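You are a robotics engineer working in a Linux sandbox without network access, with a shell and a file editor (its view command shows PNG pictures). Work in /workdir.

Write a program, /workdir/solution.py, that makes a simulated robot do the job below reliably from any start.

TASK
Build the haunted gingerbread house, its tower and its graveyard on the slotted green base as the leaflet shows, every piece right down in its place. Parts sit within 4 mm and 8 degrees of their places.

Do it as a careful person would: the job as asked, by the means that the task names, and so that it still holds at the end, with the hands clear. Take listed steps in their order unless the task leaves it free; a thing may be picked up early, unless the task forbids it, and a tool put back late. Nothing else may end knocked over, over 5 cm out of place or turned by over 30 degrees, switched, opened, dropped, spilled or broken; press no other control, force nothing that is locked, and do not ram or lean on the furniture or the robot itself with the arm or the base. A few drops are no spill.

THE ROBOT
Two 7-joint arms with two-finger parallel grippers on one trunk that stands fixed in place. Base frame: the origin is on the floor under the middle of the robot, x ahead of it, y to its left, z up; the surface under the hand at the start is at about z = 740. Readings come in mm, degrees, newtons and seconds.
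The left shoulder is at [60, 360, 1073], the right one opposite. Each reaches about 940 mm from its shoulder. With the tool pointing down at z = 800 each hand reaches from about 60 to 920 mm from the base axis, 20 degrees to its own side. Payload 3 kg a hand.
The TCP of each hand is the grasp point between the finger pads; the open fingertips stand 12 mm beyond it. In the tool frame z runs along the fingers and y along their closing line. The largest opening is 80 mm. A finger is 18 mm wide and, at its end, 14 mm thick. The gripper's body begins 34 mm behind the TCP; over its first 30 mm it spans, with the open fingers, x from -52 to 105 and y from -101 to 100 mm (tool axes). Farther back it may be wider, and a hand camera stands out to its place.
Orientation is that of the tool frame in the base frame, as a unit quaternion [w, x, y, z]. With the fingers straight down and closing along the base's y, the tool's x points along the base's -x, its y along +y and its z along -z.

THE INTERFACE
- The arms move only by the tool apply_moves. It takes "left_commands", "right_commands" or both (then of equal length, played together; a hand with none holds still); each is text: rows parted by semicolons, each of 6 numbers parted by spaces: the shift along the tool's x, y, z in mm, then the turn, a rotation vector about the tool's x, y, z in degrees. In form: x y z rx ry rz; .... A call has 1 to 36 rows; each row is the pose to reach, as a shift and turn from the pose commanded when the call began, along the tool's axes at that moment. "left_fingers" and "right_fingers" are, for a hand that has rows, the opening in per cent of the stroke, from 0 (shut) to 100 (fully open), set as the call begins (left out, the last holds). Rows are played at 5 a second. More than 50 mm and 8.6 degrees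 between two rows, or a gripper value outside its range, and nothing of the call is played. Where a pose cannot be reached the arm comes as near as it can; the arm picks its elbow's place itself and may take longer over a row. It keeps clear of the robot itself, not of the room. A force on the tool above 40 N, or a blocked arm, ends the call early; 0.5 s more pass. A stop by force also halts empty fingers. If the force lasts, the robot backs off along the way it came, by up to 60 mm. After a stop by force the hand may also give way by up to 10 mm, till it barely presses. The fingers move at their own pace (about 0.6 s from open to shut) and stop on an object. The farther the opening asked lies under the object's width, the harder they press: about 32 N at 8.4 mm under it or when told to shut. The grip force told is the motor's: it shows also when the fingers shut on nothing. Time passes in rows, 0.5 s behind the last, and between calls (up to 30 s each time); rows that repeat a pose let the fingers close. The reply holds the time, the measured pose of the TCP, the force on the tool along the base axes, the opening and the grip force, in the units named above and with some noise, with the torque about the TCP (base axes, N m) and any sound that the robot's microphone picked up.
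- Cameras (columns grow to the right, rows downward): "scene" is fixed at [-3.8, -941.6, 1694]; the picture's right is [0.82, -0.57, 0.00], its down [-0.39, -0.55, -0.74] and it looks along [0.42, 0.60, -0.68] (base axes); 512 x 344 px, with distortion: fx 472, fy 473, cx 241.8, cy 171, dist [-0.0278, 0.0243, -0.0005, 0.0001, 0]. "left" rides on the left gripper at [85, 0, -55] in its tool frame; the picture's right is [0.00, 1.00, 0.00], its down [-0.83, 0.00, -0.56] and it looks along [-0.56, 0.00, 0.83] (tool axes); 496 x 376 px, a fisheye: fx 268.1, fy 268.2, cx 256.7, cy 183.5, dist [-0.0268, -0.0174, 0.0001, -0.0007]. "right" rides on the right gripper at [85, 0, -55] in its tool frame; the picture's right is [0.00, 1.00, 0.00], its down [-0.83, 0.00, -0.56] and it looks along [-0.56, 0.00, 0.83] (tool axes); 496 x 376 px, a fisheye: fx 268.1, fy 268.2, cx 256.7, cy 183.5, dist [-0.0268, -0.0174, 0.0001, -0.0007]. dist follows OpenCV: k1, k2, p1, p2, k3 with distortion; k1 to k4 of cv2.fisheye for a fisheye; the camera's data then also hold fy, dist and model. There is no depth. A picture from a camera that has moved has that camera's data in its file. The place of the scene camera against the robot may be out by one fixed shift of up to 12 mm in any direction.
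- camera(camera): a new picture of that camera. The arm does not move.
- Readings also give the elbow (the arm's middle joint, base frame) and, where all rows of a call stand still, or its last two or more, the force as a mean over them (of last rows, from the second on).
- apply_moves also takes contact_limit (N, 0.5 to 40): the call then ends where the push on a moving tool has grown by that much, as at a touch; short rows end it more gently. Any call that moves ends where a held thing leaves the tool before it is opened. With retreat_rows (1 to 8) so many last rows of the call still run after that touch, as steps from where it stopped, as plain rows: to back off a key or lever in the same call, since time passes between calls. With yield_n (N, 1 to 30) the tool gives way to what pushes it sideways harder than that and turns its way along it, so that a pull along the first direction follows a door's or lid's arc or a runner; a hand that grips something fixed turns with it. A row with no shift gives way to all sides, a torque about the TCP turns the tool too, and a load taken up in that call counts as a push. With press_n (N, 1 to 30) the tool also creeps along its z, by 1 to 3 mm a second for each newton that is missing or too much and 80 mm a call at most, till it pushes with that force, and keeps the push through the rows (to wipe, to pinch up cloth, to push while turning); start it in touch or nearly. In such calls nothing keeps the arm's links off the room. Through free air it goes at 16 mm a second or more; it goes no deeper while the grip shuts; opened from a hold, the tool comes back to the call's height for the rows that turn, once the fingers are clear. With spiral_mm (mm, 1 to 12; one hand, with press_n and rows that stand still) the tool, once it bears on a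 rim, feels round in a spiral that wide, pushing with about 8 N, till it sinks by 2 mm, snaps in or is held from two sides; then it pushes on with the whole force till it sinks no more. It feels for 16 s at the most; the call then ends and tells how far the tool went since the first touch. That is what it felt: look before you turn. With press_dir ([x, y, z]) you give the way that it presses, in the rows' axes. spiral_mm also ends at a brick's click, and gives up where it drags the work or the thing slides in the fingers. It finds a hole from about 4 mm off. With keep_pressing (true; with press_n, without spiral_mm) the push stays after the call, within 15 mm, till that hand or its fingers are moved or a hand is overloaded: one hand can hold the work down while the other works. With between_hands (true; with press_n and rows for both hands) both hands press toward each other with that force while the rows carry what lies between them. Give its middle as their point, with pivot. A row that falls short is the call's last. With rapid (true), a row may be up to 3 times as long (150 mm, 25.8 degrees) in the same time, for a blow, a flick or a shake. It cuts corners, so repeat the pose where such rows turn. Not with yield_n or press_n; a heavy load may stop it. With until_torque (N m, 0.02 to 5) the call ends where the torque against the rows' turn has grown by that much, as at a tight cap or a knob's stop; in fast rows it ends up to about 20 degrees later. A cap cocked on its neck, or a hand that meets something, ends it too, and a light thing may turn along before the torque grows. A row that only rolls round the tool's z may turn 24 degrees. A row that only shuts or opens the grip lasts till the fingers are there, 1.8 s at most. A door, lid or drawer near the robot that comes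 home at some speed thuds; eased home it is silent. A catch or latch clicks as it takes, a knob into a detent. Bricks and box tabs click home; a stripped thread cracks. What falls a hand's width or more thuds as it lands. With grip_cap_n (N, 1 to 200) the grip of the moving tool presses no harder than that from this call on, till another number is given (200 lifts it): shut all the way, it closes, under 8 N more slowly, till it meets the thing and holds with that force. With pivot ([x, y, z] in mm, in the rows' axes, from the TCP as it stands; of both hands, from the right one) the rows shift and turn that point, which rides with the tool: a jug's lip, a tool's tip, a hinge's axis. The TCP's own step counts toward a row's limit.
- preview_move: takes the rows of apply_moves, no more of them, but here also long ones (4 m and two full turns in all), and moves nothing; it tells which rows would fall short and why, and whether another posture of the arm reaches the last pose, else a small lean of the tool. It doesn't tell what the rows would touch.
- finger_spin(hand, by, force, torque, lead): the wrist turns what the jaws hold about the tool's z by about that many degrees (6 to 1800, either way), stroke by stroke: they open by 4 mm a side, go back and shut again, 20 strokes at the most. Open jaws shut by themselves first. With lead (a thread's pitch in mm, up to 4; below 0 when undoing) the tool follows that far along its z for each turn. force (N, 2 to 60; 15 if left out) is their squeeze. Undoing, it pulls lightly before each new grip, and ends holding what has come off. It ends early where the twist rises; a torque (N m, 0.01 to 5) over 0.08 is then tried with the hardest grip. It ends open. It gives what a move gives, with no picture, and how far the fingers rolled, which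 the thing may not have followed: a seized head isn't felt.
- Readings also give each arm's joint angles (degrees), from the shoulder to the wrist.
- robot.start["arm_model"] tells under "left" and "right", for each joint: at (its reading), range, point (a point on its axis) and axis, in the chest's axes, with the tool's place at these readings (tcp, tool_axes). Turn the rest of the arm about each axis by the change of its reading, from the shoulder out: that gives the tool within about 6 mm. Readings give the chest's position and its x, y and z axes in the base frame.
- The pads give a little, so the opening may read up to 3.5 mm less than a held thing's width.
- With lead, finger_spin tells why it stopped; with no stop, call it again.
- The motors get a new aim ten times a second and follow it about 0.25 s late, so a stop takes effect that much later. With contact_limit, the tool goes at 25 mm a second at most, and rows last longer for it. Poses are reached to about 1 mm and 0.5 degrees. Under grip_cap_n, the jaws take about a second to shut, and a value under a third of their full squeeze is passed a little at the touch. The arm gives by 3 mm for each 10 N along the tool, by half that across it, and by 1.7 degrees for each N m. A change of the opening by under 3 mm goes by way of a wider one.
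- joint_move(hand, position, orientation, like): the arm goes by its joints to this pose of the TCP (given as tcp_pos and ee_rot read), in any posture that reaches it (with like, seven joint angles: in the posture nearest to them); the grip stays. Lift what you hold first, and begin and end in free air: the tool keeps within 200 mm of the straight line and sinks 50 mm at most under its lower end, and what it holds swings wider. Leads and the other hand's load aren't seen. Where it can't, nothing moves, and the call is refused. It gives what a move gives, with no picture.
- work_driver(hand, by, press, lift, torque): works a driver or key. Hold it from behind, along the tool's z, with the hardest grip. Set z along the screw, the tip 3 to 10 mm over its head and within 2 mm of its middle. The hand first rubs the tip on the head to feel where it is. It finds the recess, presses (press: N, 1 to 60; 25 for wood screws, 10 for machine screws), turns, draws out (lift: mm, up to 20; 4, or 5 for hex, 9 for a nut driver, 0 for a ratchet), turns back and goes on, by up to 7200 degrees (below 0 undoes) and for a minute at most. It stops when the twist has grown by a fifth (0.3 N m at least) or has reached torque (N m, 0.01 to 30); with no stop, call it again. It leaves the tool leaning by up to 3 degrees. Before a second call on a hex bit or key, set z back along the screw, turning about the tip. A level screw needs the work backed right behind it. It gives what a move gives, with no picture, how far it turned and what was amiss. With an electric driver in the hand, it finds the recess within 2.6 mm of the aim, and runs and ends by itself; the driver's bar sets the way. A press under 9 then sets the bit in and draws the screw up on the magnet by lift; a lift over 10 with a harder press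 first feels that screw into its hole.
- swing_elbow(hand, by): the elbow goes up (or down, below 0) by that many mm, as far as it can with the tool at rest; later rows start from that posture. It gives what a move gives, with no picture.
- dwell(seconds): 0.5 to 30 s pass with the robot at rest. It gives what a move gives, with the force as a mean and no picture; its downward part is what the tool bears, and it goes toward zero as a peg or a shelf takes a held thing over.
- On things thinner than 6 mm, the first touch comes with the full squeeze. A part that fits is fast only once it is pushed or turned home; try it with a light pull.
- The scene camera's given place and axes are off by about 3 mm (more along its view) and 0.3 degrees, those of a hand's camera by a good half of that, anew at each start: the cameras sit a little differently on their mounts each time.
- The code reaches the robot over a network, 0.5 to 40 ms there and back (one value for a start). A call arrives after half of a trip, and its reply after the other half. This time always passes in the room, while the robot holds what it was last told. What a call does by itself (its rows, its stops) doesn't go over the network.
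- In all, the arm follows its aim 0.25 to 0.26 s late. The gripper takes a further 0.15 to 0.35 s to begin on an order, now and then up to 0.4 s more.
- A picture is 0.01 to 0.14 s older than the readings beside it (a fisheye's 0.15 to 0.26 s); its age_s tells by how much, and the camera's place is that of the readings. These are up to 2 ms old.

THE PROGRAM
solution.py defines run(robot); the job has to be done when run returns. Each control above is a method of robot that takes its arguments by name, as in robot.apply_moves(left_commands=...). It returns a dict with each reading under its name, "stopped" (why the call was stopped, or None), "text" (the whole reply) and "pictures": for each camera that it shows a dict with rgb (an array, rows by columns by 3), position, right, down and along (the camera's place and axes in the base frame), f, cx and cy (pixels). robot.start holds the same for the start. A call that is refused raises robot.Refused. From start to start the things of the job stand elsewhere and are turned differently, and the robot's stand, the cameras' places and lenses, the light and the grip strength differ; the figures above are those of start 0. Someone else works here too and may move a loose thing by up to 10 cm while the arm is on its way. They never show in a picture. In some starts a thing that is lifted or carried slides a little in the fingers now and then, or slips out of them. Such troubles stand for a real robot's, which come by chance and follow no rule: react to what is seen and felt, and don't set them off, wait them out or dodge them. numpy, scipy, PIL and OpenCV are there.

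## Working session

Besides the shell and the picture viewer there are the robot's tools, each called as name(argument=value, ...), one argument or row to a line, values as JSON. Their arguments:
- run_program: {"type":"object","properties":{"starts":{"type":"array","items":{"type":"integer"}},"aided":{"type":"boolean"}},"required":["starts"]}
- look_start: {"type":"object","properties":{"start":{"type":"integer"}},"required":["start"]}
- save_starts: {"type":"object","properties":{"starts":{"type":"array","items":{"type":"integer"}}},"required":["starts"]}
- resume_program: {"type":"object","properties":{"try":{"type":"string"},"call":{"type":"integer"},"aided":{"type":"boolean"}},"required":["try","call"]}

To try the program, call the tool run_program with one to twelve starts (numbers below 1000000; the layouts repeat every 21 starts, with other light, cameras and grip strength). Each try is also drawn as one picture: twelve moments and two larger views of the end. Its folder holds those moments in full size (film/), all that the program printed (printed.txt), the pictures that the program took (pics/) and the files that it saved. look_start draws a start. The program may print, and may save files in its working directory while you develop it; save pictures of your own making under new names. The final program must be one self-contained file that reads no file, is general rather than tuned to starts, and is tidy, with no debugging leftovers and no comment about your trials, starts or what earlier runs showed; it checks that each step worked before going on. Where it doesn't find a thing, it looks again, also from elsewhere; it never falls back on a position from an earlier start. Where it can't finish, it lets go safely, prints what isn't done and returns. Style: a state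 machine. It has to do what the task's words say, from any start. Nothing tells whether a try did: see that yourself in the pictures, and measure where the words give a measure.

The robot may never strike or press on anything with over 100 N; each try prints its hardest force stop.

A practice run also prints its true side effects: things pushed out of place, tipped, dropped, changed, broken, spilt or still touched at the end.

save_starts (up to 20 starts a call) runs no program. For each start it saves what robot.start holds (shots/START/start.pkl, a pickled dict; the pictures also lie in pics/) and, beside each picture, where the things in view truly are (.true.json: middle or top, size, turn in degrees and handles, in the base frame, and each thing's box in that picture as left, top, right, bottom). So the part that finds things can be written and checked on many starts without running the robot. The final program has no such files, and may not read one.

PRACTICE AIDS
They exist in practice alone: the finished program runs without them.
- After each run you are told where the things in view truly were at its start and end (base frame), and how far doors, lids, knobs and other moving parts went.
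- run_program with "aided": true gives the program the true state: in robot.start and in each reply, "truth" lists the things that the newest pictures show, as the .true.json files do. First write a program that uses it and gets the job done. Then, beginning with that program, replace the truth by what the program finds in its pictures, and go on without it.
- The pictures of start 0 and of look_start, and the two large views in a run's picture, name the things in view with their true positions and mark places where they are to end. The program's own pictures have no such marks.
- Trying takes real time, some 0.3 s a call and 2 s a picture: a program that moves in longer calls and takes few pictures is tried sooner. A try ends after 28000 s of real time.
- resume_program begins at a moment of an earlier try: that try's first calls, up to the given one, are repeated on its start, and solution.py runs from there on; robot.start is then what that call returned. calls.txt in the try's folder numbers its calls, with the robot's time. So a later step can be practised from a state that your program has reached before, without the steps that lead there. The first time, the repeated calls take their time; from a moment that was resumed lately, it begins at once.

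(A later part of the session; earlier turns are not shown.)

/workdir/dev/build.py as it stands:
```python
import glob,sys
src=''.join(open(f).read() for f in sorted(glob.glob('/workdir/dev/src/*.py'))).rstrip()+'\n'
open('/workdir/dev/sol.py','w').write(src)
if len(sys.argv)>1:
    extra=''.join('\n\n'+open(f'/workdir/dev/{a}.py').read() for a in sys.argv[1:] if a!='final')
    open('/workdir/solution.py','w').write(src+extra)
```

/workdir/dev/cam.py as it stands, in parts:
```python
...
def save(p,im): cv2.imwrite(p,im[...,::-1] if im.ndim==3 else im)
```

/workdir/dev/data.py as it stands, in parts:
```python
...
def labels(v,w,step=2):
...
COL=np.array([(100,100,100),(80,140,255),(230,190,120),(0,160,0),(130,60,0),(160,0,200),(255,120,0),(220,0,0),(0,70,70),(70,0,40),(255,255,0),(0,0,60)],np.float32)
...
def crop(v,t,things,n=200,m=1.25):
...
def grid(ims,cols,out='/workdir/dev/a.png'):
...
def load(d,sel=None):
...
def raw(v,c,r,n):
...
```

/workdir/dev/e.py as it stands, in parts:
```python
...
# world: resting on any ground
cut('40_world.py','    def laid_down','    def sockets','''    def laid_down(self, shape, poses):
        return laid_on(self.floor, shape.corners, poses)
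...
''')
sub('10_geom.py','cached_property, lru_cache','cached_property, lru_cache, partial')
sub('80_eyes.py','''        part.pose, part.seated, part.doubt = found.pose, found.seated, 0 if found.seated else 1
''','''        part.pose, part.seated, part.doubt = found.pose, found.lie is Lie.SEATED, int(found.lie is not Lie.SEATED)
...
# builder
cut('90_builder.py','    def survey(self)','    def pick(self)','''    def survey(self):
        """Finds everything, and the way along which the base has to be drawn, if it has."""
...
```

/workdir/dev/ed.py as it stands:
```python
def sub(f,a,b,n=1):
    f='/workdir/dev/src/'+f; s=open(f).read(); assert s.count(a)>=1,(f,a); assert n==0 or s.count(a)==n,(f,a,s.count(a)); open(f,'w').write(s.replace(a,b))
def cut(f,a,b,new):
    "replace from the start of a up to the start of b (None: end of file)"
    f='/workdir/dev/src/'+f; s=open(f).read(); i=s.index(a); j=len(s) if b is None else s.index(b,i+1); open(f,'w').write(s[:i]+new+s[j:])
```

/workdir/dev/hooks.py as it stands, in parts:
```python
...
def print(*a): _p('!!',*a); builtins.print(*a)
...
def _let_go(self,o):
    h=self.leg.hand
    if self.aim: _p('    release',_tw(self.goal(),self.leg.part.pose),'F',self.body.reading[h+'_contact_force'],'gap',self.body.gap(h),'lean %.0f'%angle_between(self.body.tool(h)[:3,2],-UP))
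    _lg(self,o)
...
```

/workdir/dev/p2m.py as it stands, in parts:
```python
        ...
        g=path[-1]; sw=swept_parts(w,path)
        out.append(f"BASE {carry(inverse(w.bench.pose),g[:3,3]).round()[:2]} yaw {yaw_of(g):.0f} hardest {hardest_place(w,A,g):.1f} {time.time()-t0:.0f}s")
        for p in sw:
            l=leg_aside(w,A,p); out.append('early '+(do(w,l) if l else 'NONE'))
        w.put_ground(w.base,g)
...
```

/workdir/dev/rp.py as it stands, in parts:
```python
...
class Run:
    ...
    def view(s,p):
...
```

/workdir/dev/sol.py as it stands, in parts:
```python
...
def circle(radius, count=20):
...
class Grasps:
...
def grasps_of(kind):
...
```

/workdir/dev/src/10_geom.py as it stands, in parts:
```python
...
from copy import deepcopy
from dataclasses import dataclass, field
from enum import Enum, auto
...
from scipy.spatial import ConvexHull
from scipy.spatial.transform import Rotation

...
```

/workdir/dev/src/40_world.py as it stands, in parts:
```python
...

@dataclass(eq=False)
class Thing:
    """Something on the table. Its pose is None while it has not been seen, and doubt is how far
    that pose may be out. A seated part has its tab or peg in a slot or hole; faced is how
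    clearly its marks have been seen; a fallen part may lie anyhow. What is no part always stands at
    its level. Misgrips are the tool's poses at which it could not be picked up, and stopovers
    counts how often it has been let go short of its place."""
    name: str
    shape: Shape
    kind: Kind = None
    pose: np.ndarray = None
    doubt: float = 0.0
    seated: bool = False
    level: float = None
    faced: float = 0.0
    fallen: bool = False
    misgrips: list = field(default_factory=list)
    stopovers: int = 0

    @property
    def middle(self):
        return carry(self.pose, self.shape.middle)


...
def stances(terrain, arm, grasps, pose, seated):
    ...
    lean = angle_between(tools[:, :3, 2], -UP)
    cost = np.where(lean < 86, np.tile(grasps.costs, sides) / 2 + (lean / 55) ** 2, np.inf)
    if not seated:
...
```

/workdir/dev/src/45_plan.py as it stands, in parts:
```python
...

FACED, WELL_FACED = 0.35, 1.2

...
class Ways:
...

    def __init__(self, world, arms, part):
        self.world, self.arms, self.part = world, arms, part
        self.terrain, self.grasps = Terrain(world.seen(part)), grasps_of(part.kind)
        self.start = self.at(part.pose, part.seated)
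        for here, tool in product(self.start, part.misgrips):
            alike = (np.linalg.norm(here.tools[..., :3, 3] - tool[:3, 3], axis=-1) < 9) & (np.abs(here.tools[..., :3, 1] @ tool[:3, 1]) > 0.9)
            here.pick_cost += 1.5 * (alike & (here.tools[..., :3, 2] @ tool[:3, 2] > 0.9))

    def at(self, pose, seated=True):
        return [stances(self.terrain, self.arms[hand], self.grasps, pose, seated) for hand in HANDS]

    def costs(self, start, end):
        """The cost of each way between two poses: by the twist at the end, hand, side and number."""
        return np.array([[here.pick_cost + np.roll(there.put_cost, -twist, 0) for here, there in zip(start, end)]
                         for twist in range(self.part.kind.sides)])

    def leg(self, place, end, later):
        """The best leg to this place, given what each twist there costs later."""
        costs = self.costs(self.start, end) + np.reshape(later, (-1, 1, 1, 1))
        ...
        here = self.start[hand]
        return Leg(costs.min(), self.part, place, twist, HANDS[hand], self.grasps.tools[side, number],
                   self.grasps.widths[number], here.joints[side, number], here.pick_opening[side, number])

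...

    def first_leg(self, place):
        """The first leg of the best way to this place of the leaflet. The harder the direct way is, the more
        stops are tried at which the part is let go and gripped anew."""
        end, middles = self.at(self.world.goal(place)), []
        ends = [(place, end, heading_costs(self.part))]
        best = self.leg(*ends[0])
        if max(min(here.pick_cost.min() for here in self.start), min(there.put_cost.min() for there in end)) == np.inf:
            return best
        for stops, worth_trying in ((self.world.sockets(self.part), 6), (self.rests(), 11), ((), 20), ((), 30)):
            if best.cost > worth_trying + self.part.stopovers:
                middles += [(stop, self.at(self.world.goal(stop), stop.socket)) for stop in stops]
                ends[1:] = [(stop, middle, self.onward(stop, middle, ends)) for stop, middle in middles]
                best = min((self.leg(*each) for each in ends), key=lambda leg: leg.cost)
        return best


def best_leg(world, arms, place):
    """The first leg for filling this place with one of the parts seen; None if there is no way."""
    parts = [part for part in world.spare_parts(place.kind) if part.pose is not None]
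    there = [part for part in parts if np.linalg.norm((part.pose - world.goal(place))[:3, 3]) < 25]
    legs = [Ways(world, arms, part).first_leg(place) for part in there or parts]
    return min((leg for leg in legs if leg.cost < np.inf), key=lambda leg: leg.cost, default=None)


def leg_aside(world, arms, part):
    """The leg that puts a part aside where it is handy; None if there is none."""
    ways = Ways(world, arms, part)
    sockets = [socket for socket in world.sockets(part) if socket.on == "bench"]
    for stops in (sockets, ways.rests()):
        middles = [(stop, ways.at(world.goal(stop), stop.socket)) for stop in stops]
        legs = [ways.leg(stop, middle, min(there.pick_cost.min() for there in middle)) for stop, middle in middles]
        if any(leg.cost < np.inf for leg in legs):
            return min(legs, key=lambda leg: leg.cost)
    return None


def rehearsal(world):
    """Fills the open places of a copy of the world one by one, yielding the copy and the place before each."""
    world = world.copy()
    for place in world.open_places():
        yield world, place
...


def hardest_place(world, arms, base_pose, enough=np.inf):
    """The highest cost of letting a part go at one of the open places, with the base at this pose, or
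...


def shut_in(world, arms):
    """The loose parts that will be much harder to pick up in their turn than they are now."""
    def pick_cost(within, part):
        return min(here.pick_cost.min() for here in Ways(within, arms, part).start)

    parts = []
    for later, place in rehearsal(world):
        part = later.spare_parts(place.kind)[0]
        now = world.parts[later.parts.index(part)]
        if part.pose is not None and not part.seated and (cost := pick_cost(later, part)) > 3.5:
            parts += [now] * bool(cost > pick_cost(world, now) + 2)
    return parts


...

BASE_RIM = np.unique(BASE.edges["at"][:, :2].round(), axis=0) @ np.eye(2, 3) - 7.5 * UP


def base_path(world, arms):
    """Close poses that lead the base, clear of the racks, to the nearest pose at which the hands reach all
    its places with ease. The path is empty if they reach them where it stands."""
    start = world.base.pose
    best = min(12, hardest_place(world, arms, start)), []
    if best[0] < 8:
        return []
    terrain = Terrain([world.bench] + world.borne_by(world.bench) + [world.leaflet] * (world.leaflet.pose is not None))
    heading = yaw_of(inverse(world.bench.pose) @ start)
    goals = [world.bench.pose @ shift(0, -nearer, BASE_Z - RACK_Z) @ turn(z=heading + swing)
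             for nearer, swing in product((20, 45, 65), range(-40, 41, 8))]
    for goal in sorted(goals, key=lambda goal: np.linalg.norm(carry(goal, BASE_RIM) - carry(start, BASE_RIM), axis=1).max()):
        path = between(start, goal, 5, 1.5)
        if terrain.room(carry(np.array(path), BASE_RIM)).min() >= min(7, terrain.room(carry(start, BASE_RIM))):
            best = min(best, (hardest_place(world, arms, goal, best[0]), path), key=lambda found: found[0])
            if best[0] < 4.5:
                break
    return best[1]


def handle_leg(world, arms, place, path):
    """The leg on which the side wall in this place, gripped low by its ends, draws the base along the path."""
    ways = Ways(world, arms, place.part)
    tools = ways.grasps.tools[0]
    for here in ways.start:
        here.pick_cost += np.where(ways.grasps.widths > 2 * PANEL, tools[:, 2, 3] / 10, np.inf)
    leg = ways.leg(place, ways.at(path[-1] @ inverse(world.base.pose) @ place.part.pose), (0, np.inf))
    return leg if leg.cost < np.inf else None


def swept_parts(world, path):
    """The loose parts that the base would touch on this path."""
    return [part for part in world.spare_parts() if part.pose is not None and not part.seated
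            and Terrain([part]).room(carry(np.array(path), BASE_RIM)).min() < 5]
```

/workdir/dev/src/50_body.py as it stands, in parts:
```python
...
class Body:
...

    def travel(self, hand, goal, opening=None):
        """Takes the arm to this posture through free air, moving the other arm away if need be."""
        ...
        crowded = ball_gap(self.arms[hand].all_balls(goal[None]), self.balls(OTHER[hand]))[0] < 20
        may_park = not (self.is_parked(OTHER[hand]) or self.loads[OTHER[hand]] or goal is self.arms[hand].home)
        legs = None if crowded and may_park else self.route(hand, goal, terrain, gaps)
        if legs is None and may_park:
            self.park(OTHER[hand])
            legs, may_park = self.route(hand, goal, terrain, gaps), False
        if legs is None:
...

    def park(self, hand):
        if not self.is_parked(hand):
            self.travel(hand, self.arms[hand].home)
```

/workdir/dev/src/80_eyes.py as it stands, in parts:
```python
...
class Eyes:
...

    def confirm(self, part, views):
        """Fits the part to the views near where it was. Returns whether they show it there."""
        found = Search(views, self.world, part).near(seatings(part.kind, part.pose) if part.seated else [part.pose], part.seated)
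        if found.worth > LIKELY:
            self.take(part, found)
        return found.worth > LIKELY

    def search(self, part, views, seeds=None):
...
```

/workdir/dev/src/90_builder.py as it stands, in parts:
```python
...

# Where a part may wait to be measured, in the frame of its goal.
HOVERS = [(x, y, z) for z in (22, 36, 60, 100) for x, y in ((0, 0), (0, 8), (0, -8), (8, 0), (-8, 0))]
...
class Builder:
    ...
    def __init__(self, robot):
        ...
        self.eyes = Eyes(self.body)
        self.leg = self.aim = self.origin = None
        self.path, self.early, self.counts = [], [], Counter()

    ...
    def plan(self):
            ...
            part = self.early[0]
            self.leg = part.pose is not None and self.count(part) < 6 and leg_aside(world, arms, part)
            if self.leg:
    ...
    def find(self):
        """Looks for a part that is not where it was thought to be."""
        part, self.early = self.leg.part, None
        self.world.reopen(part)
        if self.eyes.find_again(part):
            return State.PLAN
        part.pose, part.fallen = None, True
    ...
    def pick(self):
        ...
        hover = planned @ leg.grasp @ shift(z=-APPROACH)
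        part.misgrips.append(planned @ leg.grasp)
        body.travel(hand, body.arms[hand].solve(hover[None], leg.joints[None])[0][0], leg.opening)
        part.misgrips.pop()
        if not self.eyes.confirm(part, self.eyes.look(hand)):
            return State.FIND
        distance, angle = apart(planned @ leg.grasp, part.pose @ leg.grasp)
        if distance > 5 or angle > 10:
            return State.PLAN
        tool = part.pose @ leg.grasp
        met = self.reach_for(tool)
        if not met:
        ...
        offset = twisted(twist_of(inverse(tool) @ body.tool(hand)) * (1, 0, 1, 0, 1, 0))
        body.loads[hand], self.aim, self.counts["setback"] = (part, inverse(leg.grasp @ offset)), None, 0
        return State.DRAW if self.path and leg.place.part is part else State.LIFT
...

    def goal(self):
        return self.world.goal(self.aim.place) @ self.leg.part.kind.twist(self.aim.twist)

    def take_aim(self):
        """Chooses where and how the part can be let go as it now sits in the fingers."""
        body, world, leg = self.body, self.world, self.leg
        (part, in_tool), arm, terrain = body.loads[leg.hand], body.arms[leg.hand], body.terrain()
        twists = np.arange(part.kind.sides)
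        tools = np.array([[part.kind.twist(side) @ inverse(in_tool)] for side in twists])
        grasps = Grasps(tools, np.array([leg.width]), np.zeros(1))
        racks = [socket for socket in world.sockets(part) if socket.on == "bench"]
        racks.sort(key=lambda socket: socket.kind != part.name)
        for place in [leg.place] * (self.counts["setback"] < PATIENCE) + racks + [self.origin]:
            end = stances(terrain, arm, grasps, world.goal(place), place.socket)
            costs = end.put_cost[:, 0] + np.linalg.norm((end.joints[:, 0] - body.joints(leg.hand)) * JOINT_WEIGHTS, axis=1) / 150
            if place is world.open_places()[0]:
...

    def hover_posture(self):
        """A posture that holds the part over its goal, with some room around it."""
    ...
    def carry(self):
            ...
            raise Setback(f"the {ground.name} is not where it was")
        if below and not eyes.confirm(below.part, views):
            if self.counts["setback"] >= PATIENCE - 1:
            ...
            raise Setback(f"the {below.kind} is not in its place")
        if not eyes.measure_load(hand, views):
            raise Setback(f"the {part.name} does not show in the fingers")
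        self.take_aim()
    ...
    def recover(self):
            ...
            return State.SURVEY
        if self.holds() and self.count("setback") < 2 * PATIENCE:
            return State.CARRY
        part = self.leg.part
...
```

```bash
cd /workdir/dev; export OMP_NUM_THREADS=1; cp -r src src_020; python - <<'E'
from ed import *
# parking
sub('50_body.py','def travel(self, hand, goal, opening=None):','def travel(self, hand, goal, opening=None, may_park=True):')
sub('50_body.py','''        may_park = not (self.is_parked(OTHER[hand]) or self.loads[OTHER[hand]] or goal is self.arms[hand].home)
''','''        may_park &= not (self.is_parked(OTHER[hand]) or self.loads[OTHER[hand]])
''')
sub('50_body.py','''            self.park(OTHER[hand])
            legs, may_park''','''            self.park(OTHER[hand], goal is not self.arms[hand].home and not self.loads[hand])
            legs, may_park''')
sub('50_body.py','''            self.park(OTHER[hand])
            self.travel(hand, goal, opening)''','''            self.park(OTHER[hand], False)
            self.travel(hand, goal, opening, False)''')
sub('50_body.py','''    def park(self, hand):
        if not self.is_parked(hand):
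            self.travel(hand, self.arms[hand].home)''','''    def park(self, hand, may_park=True):
        if not self.is_parked(hand):
            self.travel(hand, self.arms[hand].home, may_park=may_park)''')
sub('90_builder.py','''        part.misgrips.append(planned @ leg.grasp)
        body.travel''','''        body.park(OTHER[hand])
        part.misgrips.append(planned @ leg.grasp)
        body.travel''')
# base path
cut('45_plan.py','def hardest_place(','def shut_in(','''def within_reach(world, arms):
    """Whether the hands can let every part go at its place with ease, as the base now stands."""
    world = world.copy()
    for part in world.spare_parts():
        part.pose = None
    for later, place in rehearsal(world):
        terrain, grasps = Terrain(later.seen()), grasps_of(KINDS[place.kind])
        if all(stances(terrain, arm, grasps, later.goal(place), True).put_cost.min() > 7 for arm in arms.values()):
            return False
    return True


''')
cut('45_plan.py','BASE_RIM =','def swept_parts(','''BASE_RIM = np.unique(BASE.edges["at"][:, :2].round(), axis=0) @ np.eye(2, 3) - 7.5 * UP
BASE_SPOTS = np.array(list(product(range(-60, 61, 3), range(-45, 70, 3), [BASE_Z - RACK_Z])))


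def base_path(world, arms):
    """Close poses that lead the base, as clear of the racks as can be, to between them and square to the
    bench. The path is empty if the hands reach all its places where it stands, or if it would jam."""
    if within_reach(world, arms):
        return []
    terrain = Terrain([world.bench] + world.borne_by(world.bench) + [world.leaflet] * (world.leaflet.pose is not None))
    start = inverse(world.bench.pose) @ world.base.pose
    spots, strides = np.array([shift(*spot) for spot in BASE_SPOTS]), cdist(BASE_SPOTS, BASE_SPOTS, "sqeuclidean")
    costs, trail = cdist([start[:3, 3]], BASE_SPOTS, "sqeuclidean")[0], []
    for heading in yaw_of(start) * np.linspace(1.1, -0.15, 70).clip(0, 1):
        poses, totals = world.bench.pose @ spots @ turn(z=heading), costs + strides
        rooms = terrain.room(carry(poses, BASE_RIM))
        costs = totals.min(1) + np.maximum(0, 14 - rooms) ** 2
        trail.append((poses, rooms, totals.argmin(1)))
    spot, path = (costs + 4 * cdist([(0, -15, 0)], BASE_SPOTS, "sqeuclidean")[0]).argmin(), []
    for poses, rooms, before in trail[::-1]:
        if rooms[spot] < 1:
            return []
        path, spot = [poses[spot]] + path, before[spot]
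    return path


def handle_leg(world, arms, place, path):
    """The leg on which the side wall in this place, gripped low by its ends, draws the base along the path."""
    ways = Ways(world, arms, place.part)
    ends = ways.at(path[-1] @ inverse(world.base.pose) @ place.part.pose)
    for here, there in zip(ways.start, ends):
        fit_for_it = (ways.grasps.widths > 2 * PANEL) & (np.abs(there.joints - here.joints)[..., 6] < 150)
        here.pick_cost += np.where(fit_for_it, ways.grasps.tools[0, :, 2, 3] / 10, np.inf)
    leg = ways.leg(place, ends, np.array([0, np.inf]))
    return leg if leg.cost < np.inf else None


''')
sub('10_geom.py','from scipy.spatial.transform','from scipy.spatial.distance import cdist\nfrom scipy.spatial.transform')
E
python build.py; cat > t.py <<'E'
from p2 import *
for s in (3,16,19,12,13,18):
    w=world(s); A=arms(start(s)); t0=time.time(); path=base_path(w,A)
    print(s,'%.0fs'%(time.time()-t0),len(path))
    if path:
        T=Terrain([w.bench]+w.borne_by(w.bench)+[w.leaflet]); r=T.room(carry(np.array(path),BASE_RIM))
        for p,q in list(zip(path,r))[::5]+[(path[-1],r[-1])]:
            l=inverse(w.bench.pose)@p; print((round(l[0,3]),round(l[1,3]),round(yaw_of(l)),int(q)),end=' ')
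        print('min',r.min(),[p.name for p in swept_parts(w,path)])
        w.places[0].part=w.parts[0]; w.parts[0].pose=w.goal(w.places[0])
        l=handle_leg(w,A,w.places[0],path); print(l.hand,l.cost,l.joints.round(),l.grasp[:3,3].round(),l.grasp[:3,2].round(2))
        J=l.joints[None]; h=inverse(w.base.pose)@l.part.pose@l.grasp; st=[]
        for p in path: J,c=A[l.hand].solve((p@h)[None],J); st.append(c[0])
        print(J.round(),max(st))
E
python t.py
```

```text
3 7s 70
(-45, 24, 93, 8) (-45, 39, 93, 8) (-45, 54, 86, 8) (-33, 69, 77, 8) (-18, 69, 69, 8) (-6, 69, 60, 8) (3, 69, 52, 8) (9, 69, 44, 8) (12, 69, 35, 8) (12, 69, 27, 8) (0, 63, 18, 3) (0, 36, 10, 8) (0, 21, 1, 8) (0, 6, 0, 8) (0, -15, 0, 8) min 3.0 ['wide drum', 'spire', 'chimney']
right 6.616001989979617 [  26.   72.   -1.   43.   -3.   56. -156.] [ 0.  1. 51.] [-0.   -0.17 -0.98]
[[ 26.  66. -10.  51.  -0.  67. -68.]] inf
16 6s 70
(-51, 54, 91, 8) (-51, 54, 91, 8) (-45, 54, 83, 8) (-30, 54, 75, 8) (-15, 54, 67, 8) (-3, 54, 59, 8) (6, 54, 51, 8) (12, 57, 42, 8) (15, 63, 34, 8) (12, 69, 26, 8) (0, 66, 18, 2) (0, 51, 9, 8) (0, 36, 1, 8) (0, 9, 0, 8) (0, -15, 0, 8) min 2.0 ['wide drum', 'slim drum', 'pumpkin']
left 3.8844471442351676 [18. 56. -1. 75. -3. 40. 20.] [ 0.  1. 36.] [-0.   -0.17 -0.98]
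[[ 13.  56.  14.  75.  -3.  46. -67.]] inf
19 6s 70
(-6, -18, 74, 8) (-6, -18, 74, 8) (-6, -18, 68, 8) (-6, -9, 61, 8) (0, 6, 55, 8) (6, 21, 48, 8) (12, 36, 41, 8) (12, 51, 35, 8) (12, 66, 28, 8) (3, 69, 21, 3) (0, 45, 14, 5) (0, 27, 8, 8) (0, 12, 1, 8) (0, -3, 0, 8) (0, -15, 0, 8) min 2.0 ['chimney']
right 3.800000004726135 [  28.   58.   -0.   68.   -0.   54. -137.] [-0. -0. 36.] [ 0.  0. -1.]
[[ 25.  56.  -2.  73.   2.  52. -67.]] inf
12 5s 0
13 4s 0
18 4s 0
```

```bash
cd /workdir/dev; export OMP_NUM_THREADS=1; python - <<'E'
from ed import *
sub('45_plan.py','range(-60, 61, 3), range(-45, 70, 3)','range(-54, 55, 3), range(-132, 61, 3)')
sub('45_plan.py','costs = totals.min(1) + np.maximum(0, 14 - rooms) ** 2','costs = totals.min(1) + 8 * np.maximum(0, 8 - rooms) ** 2 + np.maximum(0, poses[:, 0, 3] - 780)')
sub('45_plan.py','np.linspace(1.1, -0.15, 70)','np.linspace(1.1, -0.3, 80)')
E
python build.py; python t.py
```

```text
3 11s 80
(-42, 9, 93, 8) (-39, -21, 93, 8) (-39, -39, 86, 8) (-39, -54, 78, 8) (-36, -69, 70, 8) (-27, -84, 61, 8) (-21, -99, 53, 8) (-12, -114, 45, 8) (-9, -129, 37, 7) (3, -132, 28, 2) (6, -123, 20, 7) (3, -108, 12, 8) (0, -93, 3, 8) (0, -78, 0, 8) (0, -63, 0, 8) (0, -39, 0, 8) (0, -15, 0, 8) min 2.0 ['spire', 'chimney', 'pumpkin']
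right 6.616001989979617 [  26.   72.   -1.   43.   -3.   56. -156.] [ 0.  1. 51.] [-0.   -0.17 -0.98]
[[ 32.  68. -22.  50.  12.  68. -72.]] 0.34117881849281717
16 10s 0
19 10s 80
(-9, -27, 74, 8) (-9, -42, 74, 8) (-9, -57, 68, 8) (-9, -72, 62, 8) (-9, -87, 55, 8) (-9, -102, 49, 8) (-9, -117, 42, 7) (-9, -132, 36, 7) (3, -132, 29, 2) (6, -132, 22, 5) (3, -117, 16, 7) (0, -102, 9, 8) (0, -87, 3, 8) (0, -72, 0, 8) (0, -57, 0, 8) (0, -39, 0, 8) (0, -15, 0, 8) min 1.0 []
right 3.800000004726135 [  28.   58.   -0.   68.   -0.   54. -137.] [-0. -0. 36.] [ 0.  0. -1.]
[[ 33.  57. -14.  73.  14.  53. -73.]] 0.009550185211349498
12 4s 0
13 3s 0
18 3s 0
```

```bash
cd /workdir/dev; export OMP_NUM_THREADS=1; python - <<'E'
from ed import *
sub('45_plan.py','range(-54, 55, 3), range(-132, 61, 3)','range(-54, 55, 3), range(-141, 61, 3)')
sub('45_plan.py','8 * np.maximum(0, 8 - rooms) ** 2','np.maximum(0, 9 - rooms) ** 4')
E
python build.py; sed -i 's/(3,16,19,12,13,18)/(3,16,19)/' t.py; python t.py; cat > t2.py <<'E'
from p2 import *
w=world(16); T=Terrain([w.bench])
for th in (22,25,28,31,34,37,40):
    print(th,[ (cy,max(float(T.room(carry(w.bench.pose@shift(cx,cy,3.5)@turn(z=th),BASE_RIM))) for cx in range(-20,21))) for cy in (-126,-132,-141,-150)])
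print(BASE_RIM.max(0),len(BASE_RIM))
E
python t2.py
```

```text
3 11s 80
(-42, 9, 93, 8) (-39, -12, 93, 8) (-39, -27, 86, 8) (-39, -42, 78, 8) (-36, -69, 70, 8) (-30, -90, 61, 8) (-24, -105, 53, 8) (-18, -120, 45, 8) (-12, -135, 37, 8) (3, -141, 28, 5) (6, -135, 20, 7) (3, -108, 12, 8) (0, -78, 3, 8) (0, -57, 0, 8) (0, -42, 0, 8) (0, -27, 0, 8) (0, -15, 0, 8) min 5.0 ['spire', 'chimney', 'pumpkin']
right 6.616001989979617 [  26.   72.   -1.   43.   -3.   56. -156.] [ 0.  1. 51.] [-0.   -0.17 -0.98]
[[ 32.  68. -21.  50.  11.  68. -72.]] 0.3409546971947138
16 10s 80
(-51, 45, 91, 8) (-51, 15, 91, 8) (-48, -15, 84, 8) (-39, -45, 76, 8) (-36, -75, 68, 8) (-30, -93, 60, 8) (-24, -108, 52, 8) (-18, -123, 44, 8) (-12, -138, 36, 8) (3, -141, 27, 5) (6, -132, 19, 7) (3, -108, 11, 8) (0, -78, 3, 8) (0, -57, 0, 8) (0, -42, 0, 8) (0, -27, 0, 8) (0, -15, 0, 8) min 5.0 ['slim drum', 'pumpkin']
left 3.8844471442351676 [18. 56. -1. 75. -3. 40. 20.] [ 0.  1. 36.] [-0.   -0.17 -0.98]
[[  4.  59.  26.  75. -17.  47. -60.]] 0.013785307230672214
19 11s 80
(-12, -30, 74, 8) (-12, -48, 74, 8) (-12, -63, 68, 8) (-12, -78, 62, 8) (-12, -93, 55, 8) (-12, -108, 49, 8) (-12, -123, 42, 8) (-12, -138, 36, 8) (3, -141, 29, 7) (9, -138, 22, 7) (6, -123, 16, 7) (0, -108, 9, 8) (0, -93, 3, 8) (0, -78, 0, 8) (0, -63, 0, 8) (0, -39, 0, 8) (0, -15, 0, 8) min 5.0 []
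right 3.800000004726135 [  28.   58.   -0.   68.   -0.   54. -137.] [-0. -0. 36.] [ 0.  0. -1.]
[[ 33.  57. -14.  73.  14.  53. -73.]] 0.009579454261681056
22 [(-126, 5.0), (-132, 5.0), (-141, 7.0), (-150, 7.0)]
25 [(-126, 3.0), (-132, 3.0), (-141, 5.0), (-150, 8.747973886950831)]
28 [(-126, 1.0), (-132, 3.0), (-141, 5.0), (-150, 8.747976692482666)]
31 [(-126, -3.7519246859872055), (-132, 3.0), (-141, 7.0), (-150, 8.747981060100983)]
34 [(-126, 3.0), (-132, 5.0), (-141, 8.747980895482101), (-150, 8.74798269770156)]
37 [(-126, 7.0), (-132, 7.0), (-141, 8.747983748618026), (-150, 8.74798326224527)]
40 [(-126, 8.747983242567102), (-132, 8.74798492083687), (-141, 8.747984434464001), (-150, 8.747983948091132)]
[142.   92.   -7.5] 376
```

```bash
cd /workdir/dev; export OMP_NUM_THREADS=1; python - <<'E'
from ed import *
cut('45_plan.py','@dataclass\nclass Leg','FACED, WELL_FACED','''@dataclass
class Leg:
    """One carrying of a part: where it is let go, what each twist there costs later, and by how many of its
    sides it is turned there; the hand, the grasp and its width; and the posture and the opening for picking
    it up or, once it is held, for letting it go."""
    cost: float
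    part: Thing
    place: Place
    later: np.ndarray
    twist: int
    hand: str
    grasp: np.ndarray
    width: float
    joints: np.ndarray
    opening: float


def cheapest(legs):
    """The cheapest of these legs; None if none of them can be gone."""
    return min((leg for leg in legs if leg and leg.cost < np.inf), key=lambda leg: leg.cost, default=None)


''')
cut('45_plan.py','    def __init__(self, world, arms, part):','    def at(self','''    def __init__(self, world, arms, part):
        self.world, self.arms, self.part = world, arms, part
        self.terrain, self.grasps = Terrain(world.seen(part)), grasps_of(part.kind)

    @cached_property
    def start(self):
        """The stances at the part as it is, with a price on those that are like a misgrip."""
        start = self.at(self.part.pose, self.part.seated)
        for here, tool in product(start, self.part.misgrips):
            alike = np.linalg.norm(here.tools[..., :3, 3] - tool[:3, 3], axis=-1) < 9
            alike &= (np.abs(here.tools[..., :3, 1] @ tool[:3, 1]) > 0.9) & (here.tools[..., :3, 2] @ tool[:3, 2] > 0.9)
            here.pick_cost += 1.5 * alike
        return start

    def pick_cost(self):
        return min(here.pick_cost.min() for here in self.start)

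''')
sub('45_plan.py','Leg(costs.min(), self.part, place, twist,','Leg(costs.min(), self.part, place, later, twist,')
cut('45_plan.py','    def first_leg(self, place):','def rehearsal(','''    def first_leg(self, place):
        """The first leg of the best way to this place of the leaflet, if there is one. The harder the direct
        way is, the more stops are tried at which the part is let go and gripped anew."""
        end, middles = self.at(self.world.goal(place)), []
        ends = [(place, end, heading_costs(self.part))]
        best = cheapest([self.leg(*ends[0])])
        if max(self.pick_cost(), min(there.put_cost.min() for there in end)) == np.inf:
            return None
        for stops, worth_trying in ((self.world.sockets(self.part), 6), (self.rests(), 11), ((), 20), ((), 30)):
            if not best or best.cost > worth_trying + self.part.stopovers:
                middles += [(stop, self.at(self.world.goal(stop), stop.socket)) for stop in stops]
                ends[1:] = [(stop, middle, self.onward(stop, middle, ends)) for stop, middle in middles]
                best = cheapest(self.leg(*each) for each in ends)
        return best

    def leg_aside(self):
        """The leg that puts the part aside where it is handy, if there is one."""
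        for stops in ([socket for socket in self.world.sockets(self.part) if socket.on == "bench"], self.rests()):
            middles = [(stop, self.at(self.world.goal(stop), stop.socket)) for stop in stops]
            best = cheapest(self.leg(stop, middle, min(there.pick_cost.min() for there in middle)) for stop, middle in middles)
            if best:
                return best
        return None


class WaysOn(Ways):
    """The ways in which the part of a leg can be carried on as it sits in the hand, but not to the barred places."""

    def __init__(self, body, leg, barred):
        super().__init__(body.world, body.arms, leg.part)
        self.last, self.barred, self.joints = leg, barred, body.joints(leg.hand)
        self.grasp = inverse(body.loads[leg.hand][1])
        tools = np.array([[leg.part.kind.twist(side) @ self.grasp] for side in range(leg.part.kind.sides)])
        self.held = Grasps(tools, np.array([leg.width]), np.zeros(1))

    def pick_cost(self):
        return 0.0

    def leg(self, place, _, later):
        last = self.last
        end = stances(self.terrain, self.arms[last.hand], self.held, self.world.goal(place), place.socket)
        costs = end.put_cost[:, 0] + later + np.linalg.norm((end.joints[:, 0] - self.joints) * JOINT_WEIGHTS, axis=1) / 150
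        twist = np.argmin(costs + 2 * (place is last.place) * (np.arange(len(costs)) != last.twist))
        return replace(last, cost=np.inf if place in self.barred else costs[twist], place=place, later=later, twist=twist,
                       grasp=self.grasp, joints=end.joints[twist, 0], opening=end.put_opening[twist, 0])


def best_leg(world, arms, place):
    """The first leg for filling this place with one of the parts seen, if there is one."""
    parts = [part for part in world.spare_parts(place.kind) if part.pose is not None]
    there = [part for part in parts if np.linalg.norm((part.pose - world.goal(place))[:3, 3]) < 25]
    return cheapest(Ways(world, arms, part).first_leg(place) for part in there or parts)


''')
cut('45_plan.py','    def pick_cost(within, part):','    parts = []\n    for later','')
sub('45_plan.py','''        if part.pose is not None and not part.seated and (cost := pick_cost(later, part)) > 3.5:
            parts += [now] * bool(cost > pick_cost(world, now) + 2)''','''        if part.pose is not None and not part.seated and (cost := Ways(later, arms, part).pick_cost()) > 3.5:
            parts += [now] * bool(cost > Ways(world, arms, now).pick_cost() + 2)''')
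sub('45_plan.py','''    leg = ways.leg(place, ends, np.array([0, np.inf]))
    return leg if leg.cost < np.inf else None''','''    return cheapest([ways.leg(place, ends, np.array([0, np.inf]))])''')
sub('10_geom.py','import dataclass, field','import dataclass, field, replace')
sub('40_world.py','(lean / 55) ** 2, np.inf)','(lean / 55) ** 2 + (np.maximum(0, lean - 62) / 10) ** 2, np.inf)')
cut('90_builder.py','@dataclass\nclass Aim','# Where a part may wait','')
sub('90_builder.py','''        self.leg = self.aim = self.origin = None
        self.path, self.early, self.counts = [], [], Counter()''','''        self.leg = self.origin = self.trusted = None
        self.path, self.early, self.barred, self.counts = [], [], [], Counter()''')
sub('90_builder.py','leg_aside(world, arms, part)','Ways(world, arms, part).leg_aside()')
sub('90_builder.py','''        body.loads[hand], self.aim, self.counts["setback"] = (part, inverse(leg.grasp @ offset)), None, 0''','''        body.loads[hand], self.barred, self.counts["setback"] = (part, inverse(leg.grasp @ offset)), [], 0''')
cut('90_builder.py','    def goal(self):','    def hover_posture','''    def goal(self):
        return self.world.goal(self.leg.place) @ self.leg.part.kind.twist(self.leg.twist)

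    def take_aim(self):
        """Chooses how the part is let go as it now sits in the fingers, and another place if that has become hard."""
        ways, last, due = WaysOn(self.body, self.leg, self.barred), self.leg, self.world.open_places()[0]
        leg = ways.leg(last.place, None, heading_costs(last.part) if last.place is due else last.later)
        if leg.cost > last.cost + 5:
            leg = cheapest([leg, ways.first_leg(due) if due.kind == last.part.name else None]) or ways.leg_aside()
        leg = leg or cheapest([ways.leg(self.origin, None, 0)])
        if not leg:
            raise Setback(f"there is nowhere to put the {last.part.name} as it is held")
        self.leg = leg

''')
sub('90_builder.py','self.aim.','self.leg.',0)
sub('90_builder.py','''        if self.holds() and self.count("setback") < 2 * PATIENCE:
            return State.CARRY''','''        if self.holds() and self.count("setback") < 3 * PATIENCE:
            self.barred += [self.leg.place] * (self.counts["setback"] % PATIENCE == 0)
            return State.CARRY''')
sub('90_builder.py','''        if not eyes.measure_load(hand, views):
''','''        if not eyes.measure_load(hand, views) and not self.counts["setback"]:
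''')
sub('90_builder.py','''        part, self.early = self.leg.part, None
        self.world.reopen(part)
        if self.eyes.find_again(part):
''','''        part, self.early, before = self.leg.part, None, self.leg.part.middle
        self.world.reopen(part)
        if self.eyes.find_again(part):
            self.trusted = part if np.linalg.norm(part.middle - before) < 4 else None
''')
sub('90_builder.py','''        if not self.eyes.confirm(part, self.eyes.look(hand)):
            return State.FIND
''','''        if not self.eyes.confirm(part, self.eyes.look(hand)) and part is not self.trusted:
            return State.FIND
''')
sub('90_builder.py','''        tool = part.pose @ leg.grasp
        met =''','''        tool, self.trusted = part.pose @ leg.grasp, None
        met =''')
sub('80_eyes.py','''    def confirm(self, part, views):
        """Fits the part to the views near where it was. Returns whether they show it there."""''','''    def confirm(self, part, views, at_least=0):
        """Fits the part to the views near where it was. Returns whether they show it there, or else less of its
        outline than they would have to at least (pixels) for that to be told."""''')
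sub('80_eyes.py','''            self.take(part, found)
        return found.worth > LIKELY
''','''            self.take(part, found)
        return found.worth > LIKELY or found.verdict.seen < at_least
''')
sub('90_builder.py','eyes.confirm(below.part, views):','eyes.confirm(below.part, views, 150):')
E
sed -i 's/if self.aim: _p/if self.leg.place.part is None: _p/; s/,.Leg.,.Aim.)/,"Leg","Aim")/' hooks.py; sed -i 's/leg_aside(w,A,p)/Ways(w,A,p).leg_aside()/g' p2m.py; sed -i 's/ hardest {hardest_place(w,A,g):.1f}//' p2m.py; cat >> snap.py <<'E'
class Aim: pass
E
python build.py; grep -n "aim" src/90_builder.py; (nohup python p2m.py 3 16 19 20 4 8 12 13 > p2m.out 2>&1 &) ; cat > t.py <<'E'
from rp import *
R=Run('020_start88'); ims=[]
for p in (84,90):
    v=R.view(p); w=R.world(p,False); t=part(w,'spire'); S=Search([v],w,t); f=S.near([t.pose],False); print(f.verdict,f.fill,f.worth)
    c=v.pixels(t.middle); r=45*v.scale(t.middle)
    ims.append(crop(v,t,w.seen(),250,1.5))
R=Run('020_start94')
for p in (91,92,93,94,95):
    v=R.view(p); w=R.world(p,False); t=part(w,'gravestone'); c3=carry(w.base.pose,np.array([70,-36,20.])); 
    c=v.pixels(c3); r=50*v.scale(c3); k=125/r; M=np.array([[k,0,-k*(c[0]-r)],[0,k,-k*(c[1]-r)]])
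    ims.append(raw(v,c3,50,250)); ims.append(cv2.cvtColor((255*cv2.warpAffine(v.chances(STONE),M,(250,250))).astype(np.uint8)[::-1,::-1],8))
grid(ims,6)
E
python t.py
```

```text
179:    def take_aim(self):
202:        self.take_aim()
218:        self.take_aim()
Verdict(edges=np.float64(0.4845485564884353), inside=np.float64(0.1352569578991276), around=np.float64(0.0), seen=np.float64(265.3419808393809)) -0.36813766907315176 0.2838129012188352
Verdict(edges=np.float64(0.47098264460766365), inside=np.float64(0.21523381651339096), around=np.float64(0.0), seen=np.float64(266.25515827382884)) -0.31967931288823087 0.2888650185593826
```

View /workdir/dev/a.png

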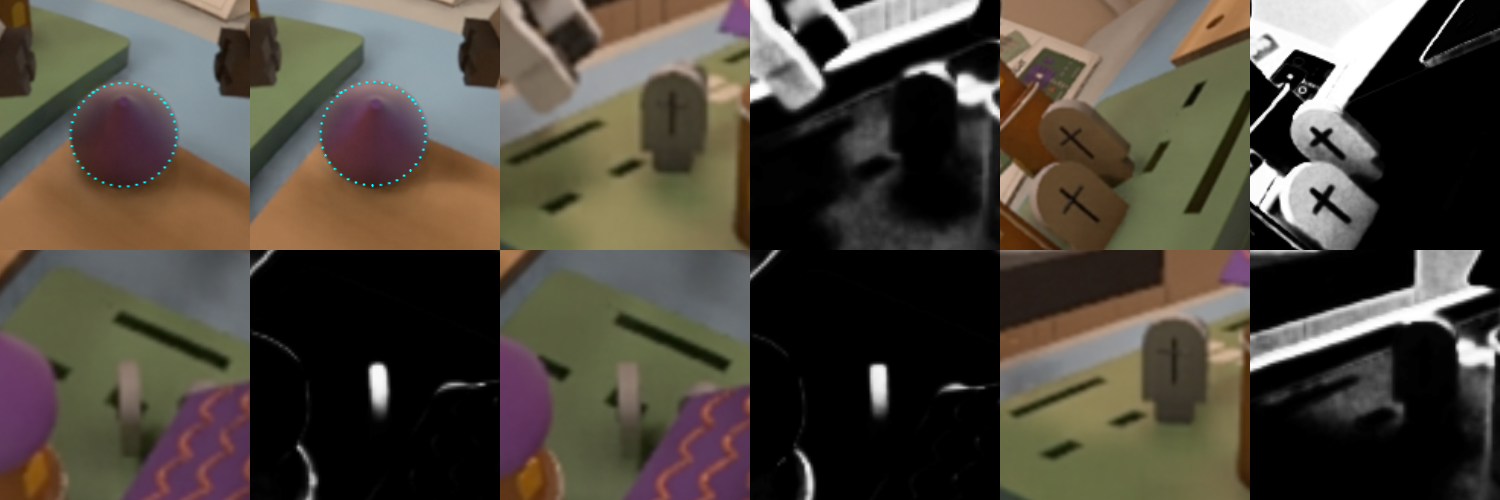

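```bash
cd /workdir/dev; export OMP_NUM_THREADS=1; cat > lab.py <<'E'
from rp import *
rng=np.random.default_rng(0); out=[]
for run in sys.argv[2:]:
    R=Run(run)
    for p in range(14,len(R.V)+1):
        if rng.random()<0.45: continue
        try: v=R.view(p); w=R.world(p)
        except Exception as e: continue
        if w.base.pose is None: continue
        for h,(i,it) in v.loads.items(): w.parts[i].pose=v.tools[h]@it
        w0=R.world(p,False)
        # only things that the view bears out
        for t,t0 in zip(w.parts,w0.parts):
            if t.pose is None: continue
            c=v.pixels(t.middle)
            if not(-60<c[0]<556 and -60<c[1]<436): t.skip=1; continue
            j=judge([v],t.shape,t.pose,w.seen(t)); t.skip=not(j.edges>0.3 and (t.seated or j.edges>0.45)) or v.scale(t.middle)<0.9
        w.leaflet.skip=1
        L=labels(v,w,3).astype(np.int16); F=v.features()[::3,::3]
        core=(cv2.erode(L,np.ones((3,3)))==cv2.dilate(L,np.ones((3,3))))&(L>=0)
        for c in np.unique(L[core]):
            ii=np.argwhere(core&(L==c)); ii=ii[rng.permutation(len(ii))[:120]]
            out.append(np.column_stack([F[ii[:,0],ii[:,1]],np.full(len(ii),c),np.full(len(ii),int(run.split('start')[1])),np.full(len(ii),p)]))
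np.save(sys.argv[1],np.concatenate(out).astype(np.float32))
E
ls ../runs | grep "^01[5-7]" | tr '\n' ' '; timeout 560 python lab.py lab1.npy 020_start88 020_start92 020_start94 020_start95 020_start100 020_start104 016_start74 016_start79 017_start67; cat p2m.out
```

```text
015_start65 015_start68 015_start69 015_start70 016_start67 016_start71 016_start72 016_start73 016_start74 016_start79 017_start67 Traceback (most recent call last):
  File "/workdir/dev/lab.py", line 11, in <module>
    w0=R.world(p,False)
  File "/workdir/dev/rp.py", line 21, in world
    w=World(); l=next(l for l in s.L if l[2]>=p) if after else [l for l in s.L if l[2]<p][-1]
                                                               ~~~~~~~~~~~~~~~~~~~~~~~~~~^^^^
IndexError: list index out of range
```

```bash
cd /workdir/dev; export OMP_NUM_THREADS=1; sed -i '/w0=R.world/d; s/for t,t0 in zip(w.parts,w0.parts)/for t in w.parts/' lab.py; time timeout 560 python lab.py lab1.npy 020_start88 020_start92 020_start94 020_start95 020_start100 020_start104 016_start74 016_start79 017_start67 016_start71 016_start72 016_start73; cat p2m.out; cat > t.py <<'E'
from data import *
D=np.load('lab1.npy'); names='PALE BLUE WOOD GREEN BISCUIT PURPLE ORANGE BRICK STONE LIQ'.split()
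ims=[]
for lo,hi in ((-0.25,1),(-0.6,-0.25),(-0.95,-0.6),(-3,-0.95)):
    im=np.full((400,380,3),255,np.uint8); m=D[(D[:,2]>lo)&(D[:,2]<=hi)]; m=m[np.random.default_rng(0).permutation(len(m))[:25000]]
    C=COL.copy(); C[STONE]=(0,0,0); C[PALE]=(170,170,170); C[LIQUORICE]=(0,200,200)
    for f in m: cv2.circle(im,(int(80+f[0]*220),int(150-f[1]*220)),0,tuple(map(int,C[int(f[3])])))
    for c,(mid,_,_) in PALETTE.items(): cv2.putText(im,(names+['Y','K'])[c][:3],(int(80+mid[0]*220),int(150-mid[1]*220)),0,.35,(255,0,0))
    cv2.putText(im,f'{lo}..{hi}',(3,13),0,.45,(0,0,0)); ims.append(im)
grid(ims,4)
print([(n,int((D[:,3]==i).sum())) for i,n in enumerate(names)])
E
python t.py
```

```text
3 42s BASE [ -0. -15.] yaw -90 11s early spir:r4 early chim:r0 early pump:r0 **NONE window gable slim:r4 pump:r4 **NONE ghost tree:l5>bench tree:l1 grav:r5
16 76s BASE [  0. -15.] yaw -90 11s early slim:r0 early pump:r0 slim:r14>lie90 slim:r3 chim:r5 ghos:r13>bench ghos:r3 grav:r7
19 27s BASE [  0. -15.] yaw -90 11s wide:r5(head) grav:r5
20 36s **NONE pumpkin grav:r5
4 42s shut spir:r1lie shut pump:r1 pump:r3 grav:r5
[('PALE', 125006), ('BLUE', 135708), ('WOOD', 132107), ('GREEN', 125042), ('BISCUIT', 43644), ('PURPLE', 38082), ('ORANGE', 13470), ('BRICK', 3540), ('STONE', 27128), ('LIQ', 3815)]
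real	3m16.996s
user	3m8.491s
sys	0m3.806s
```

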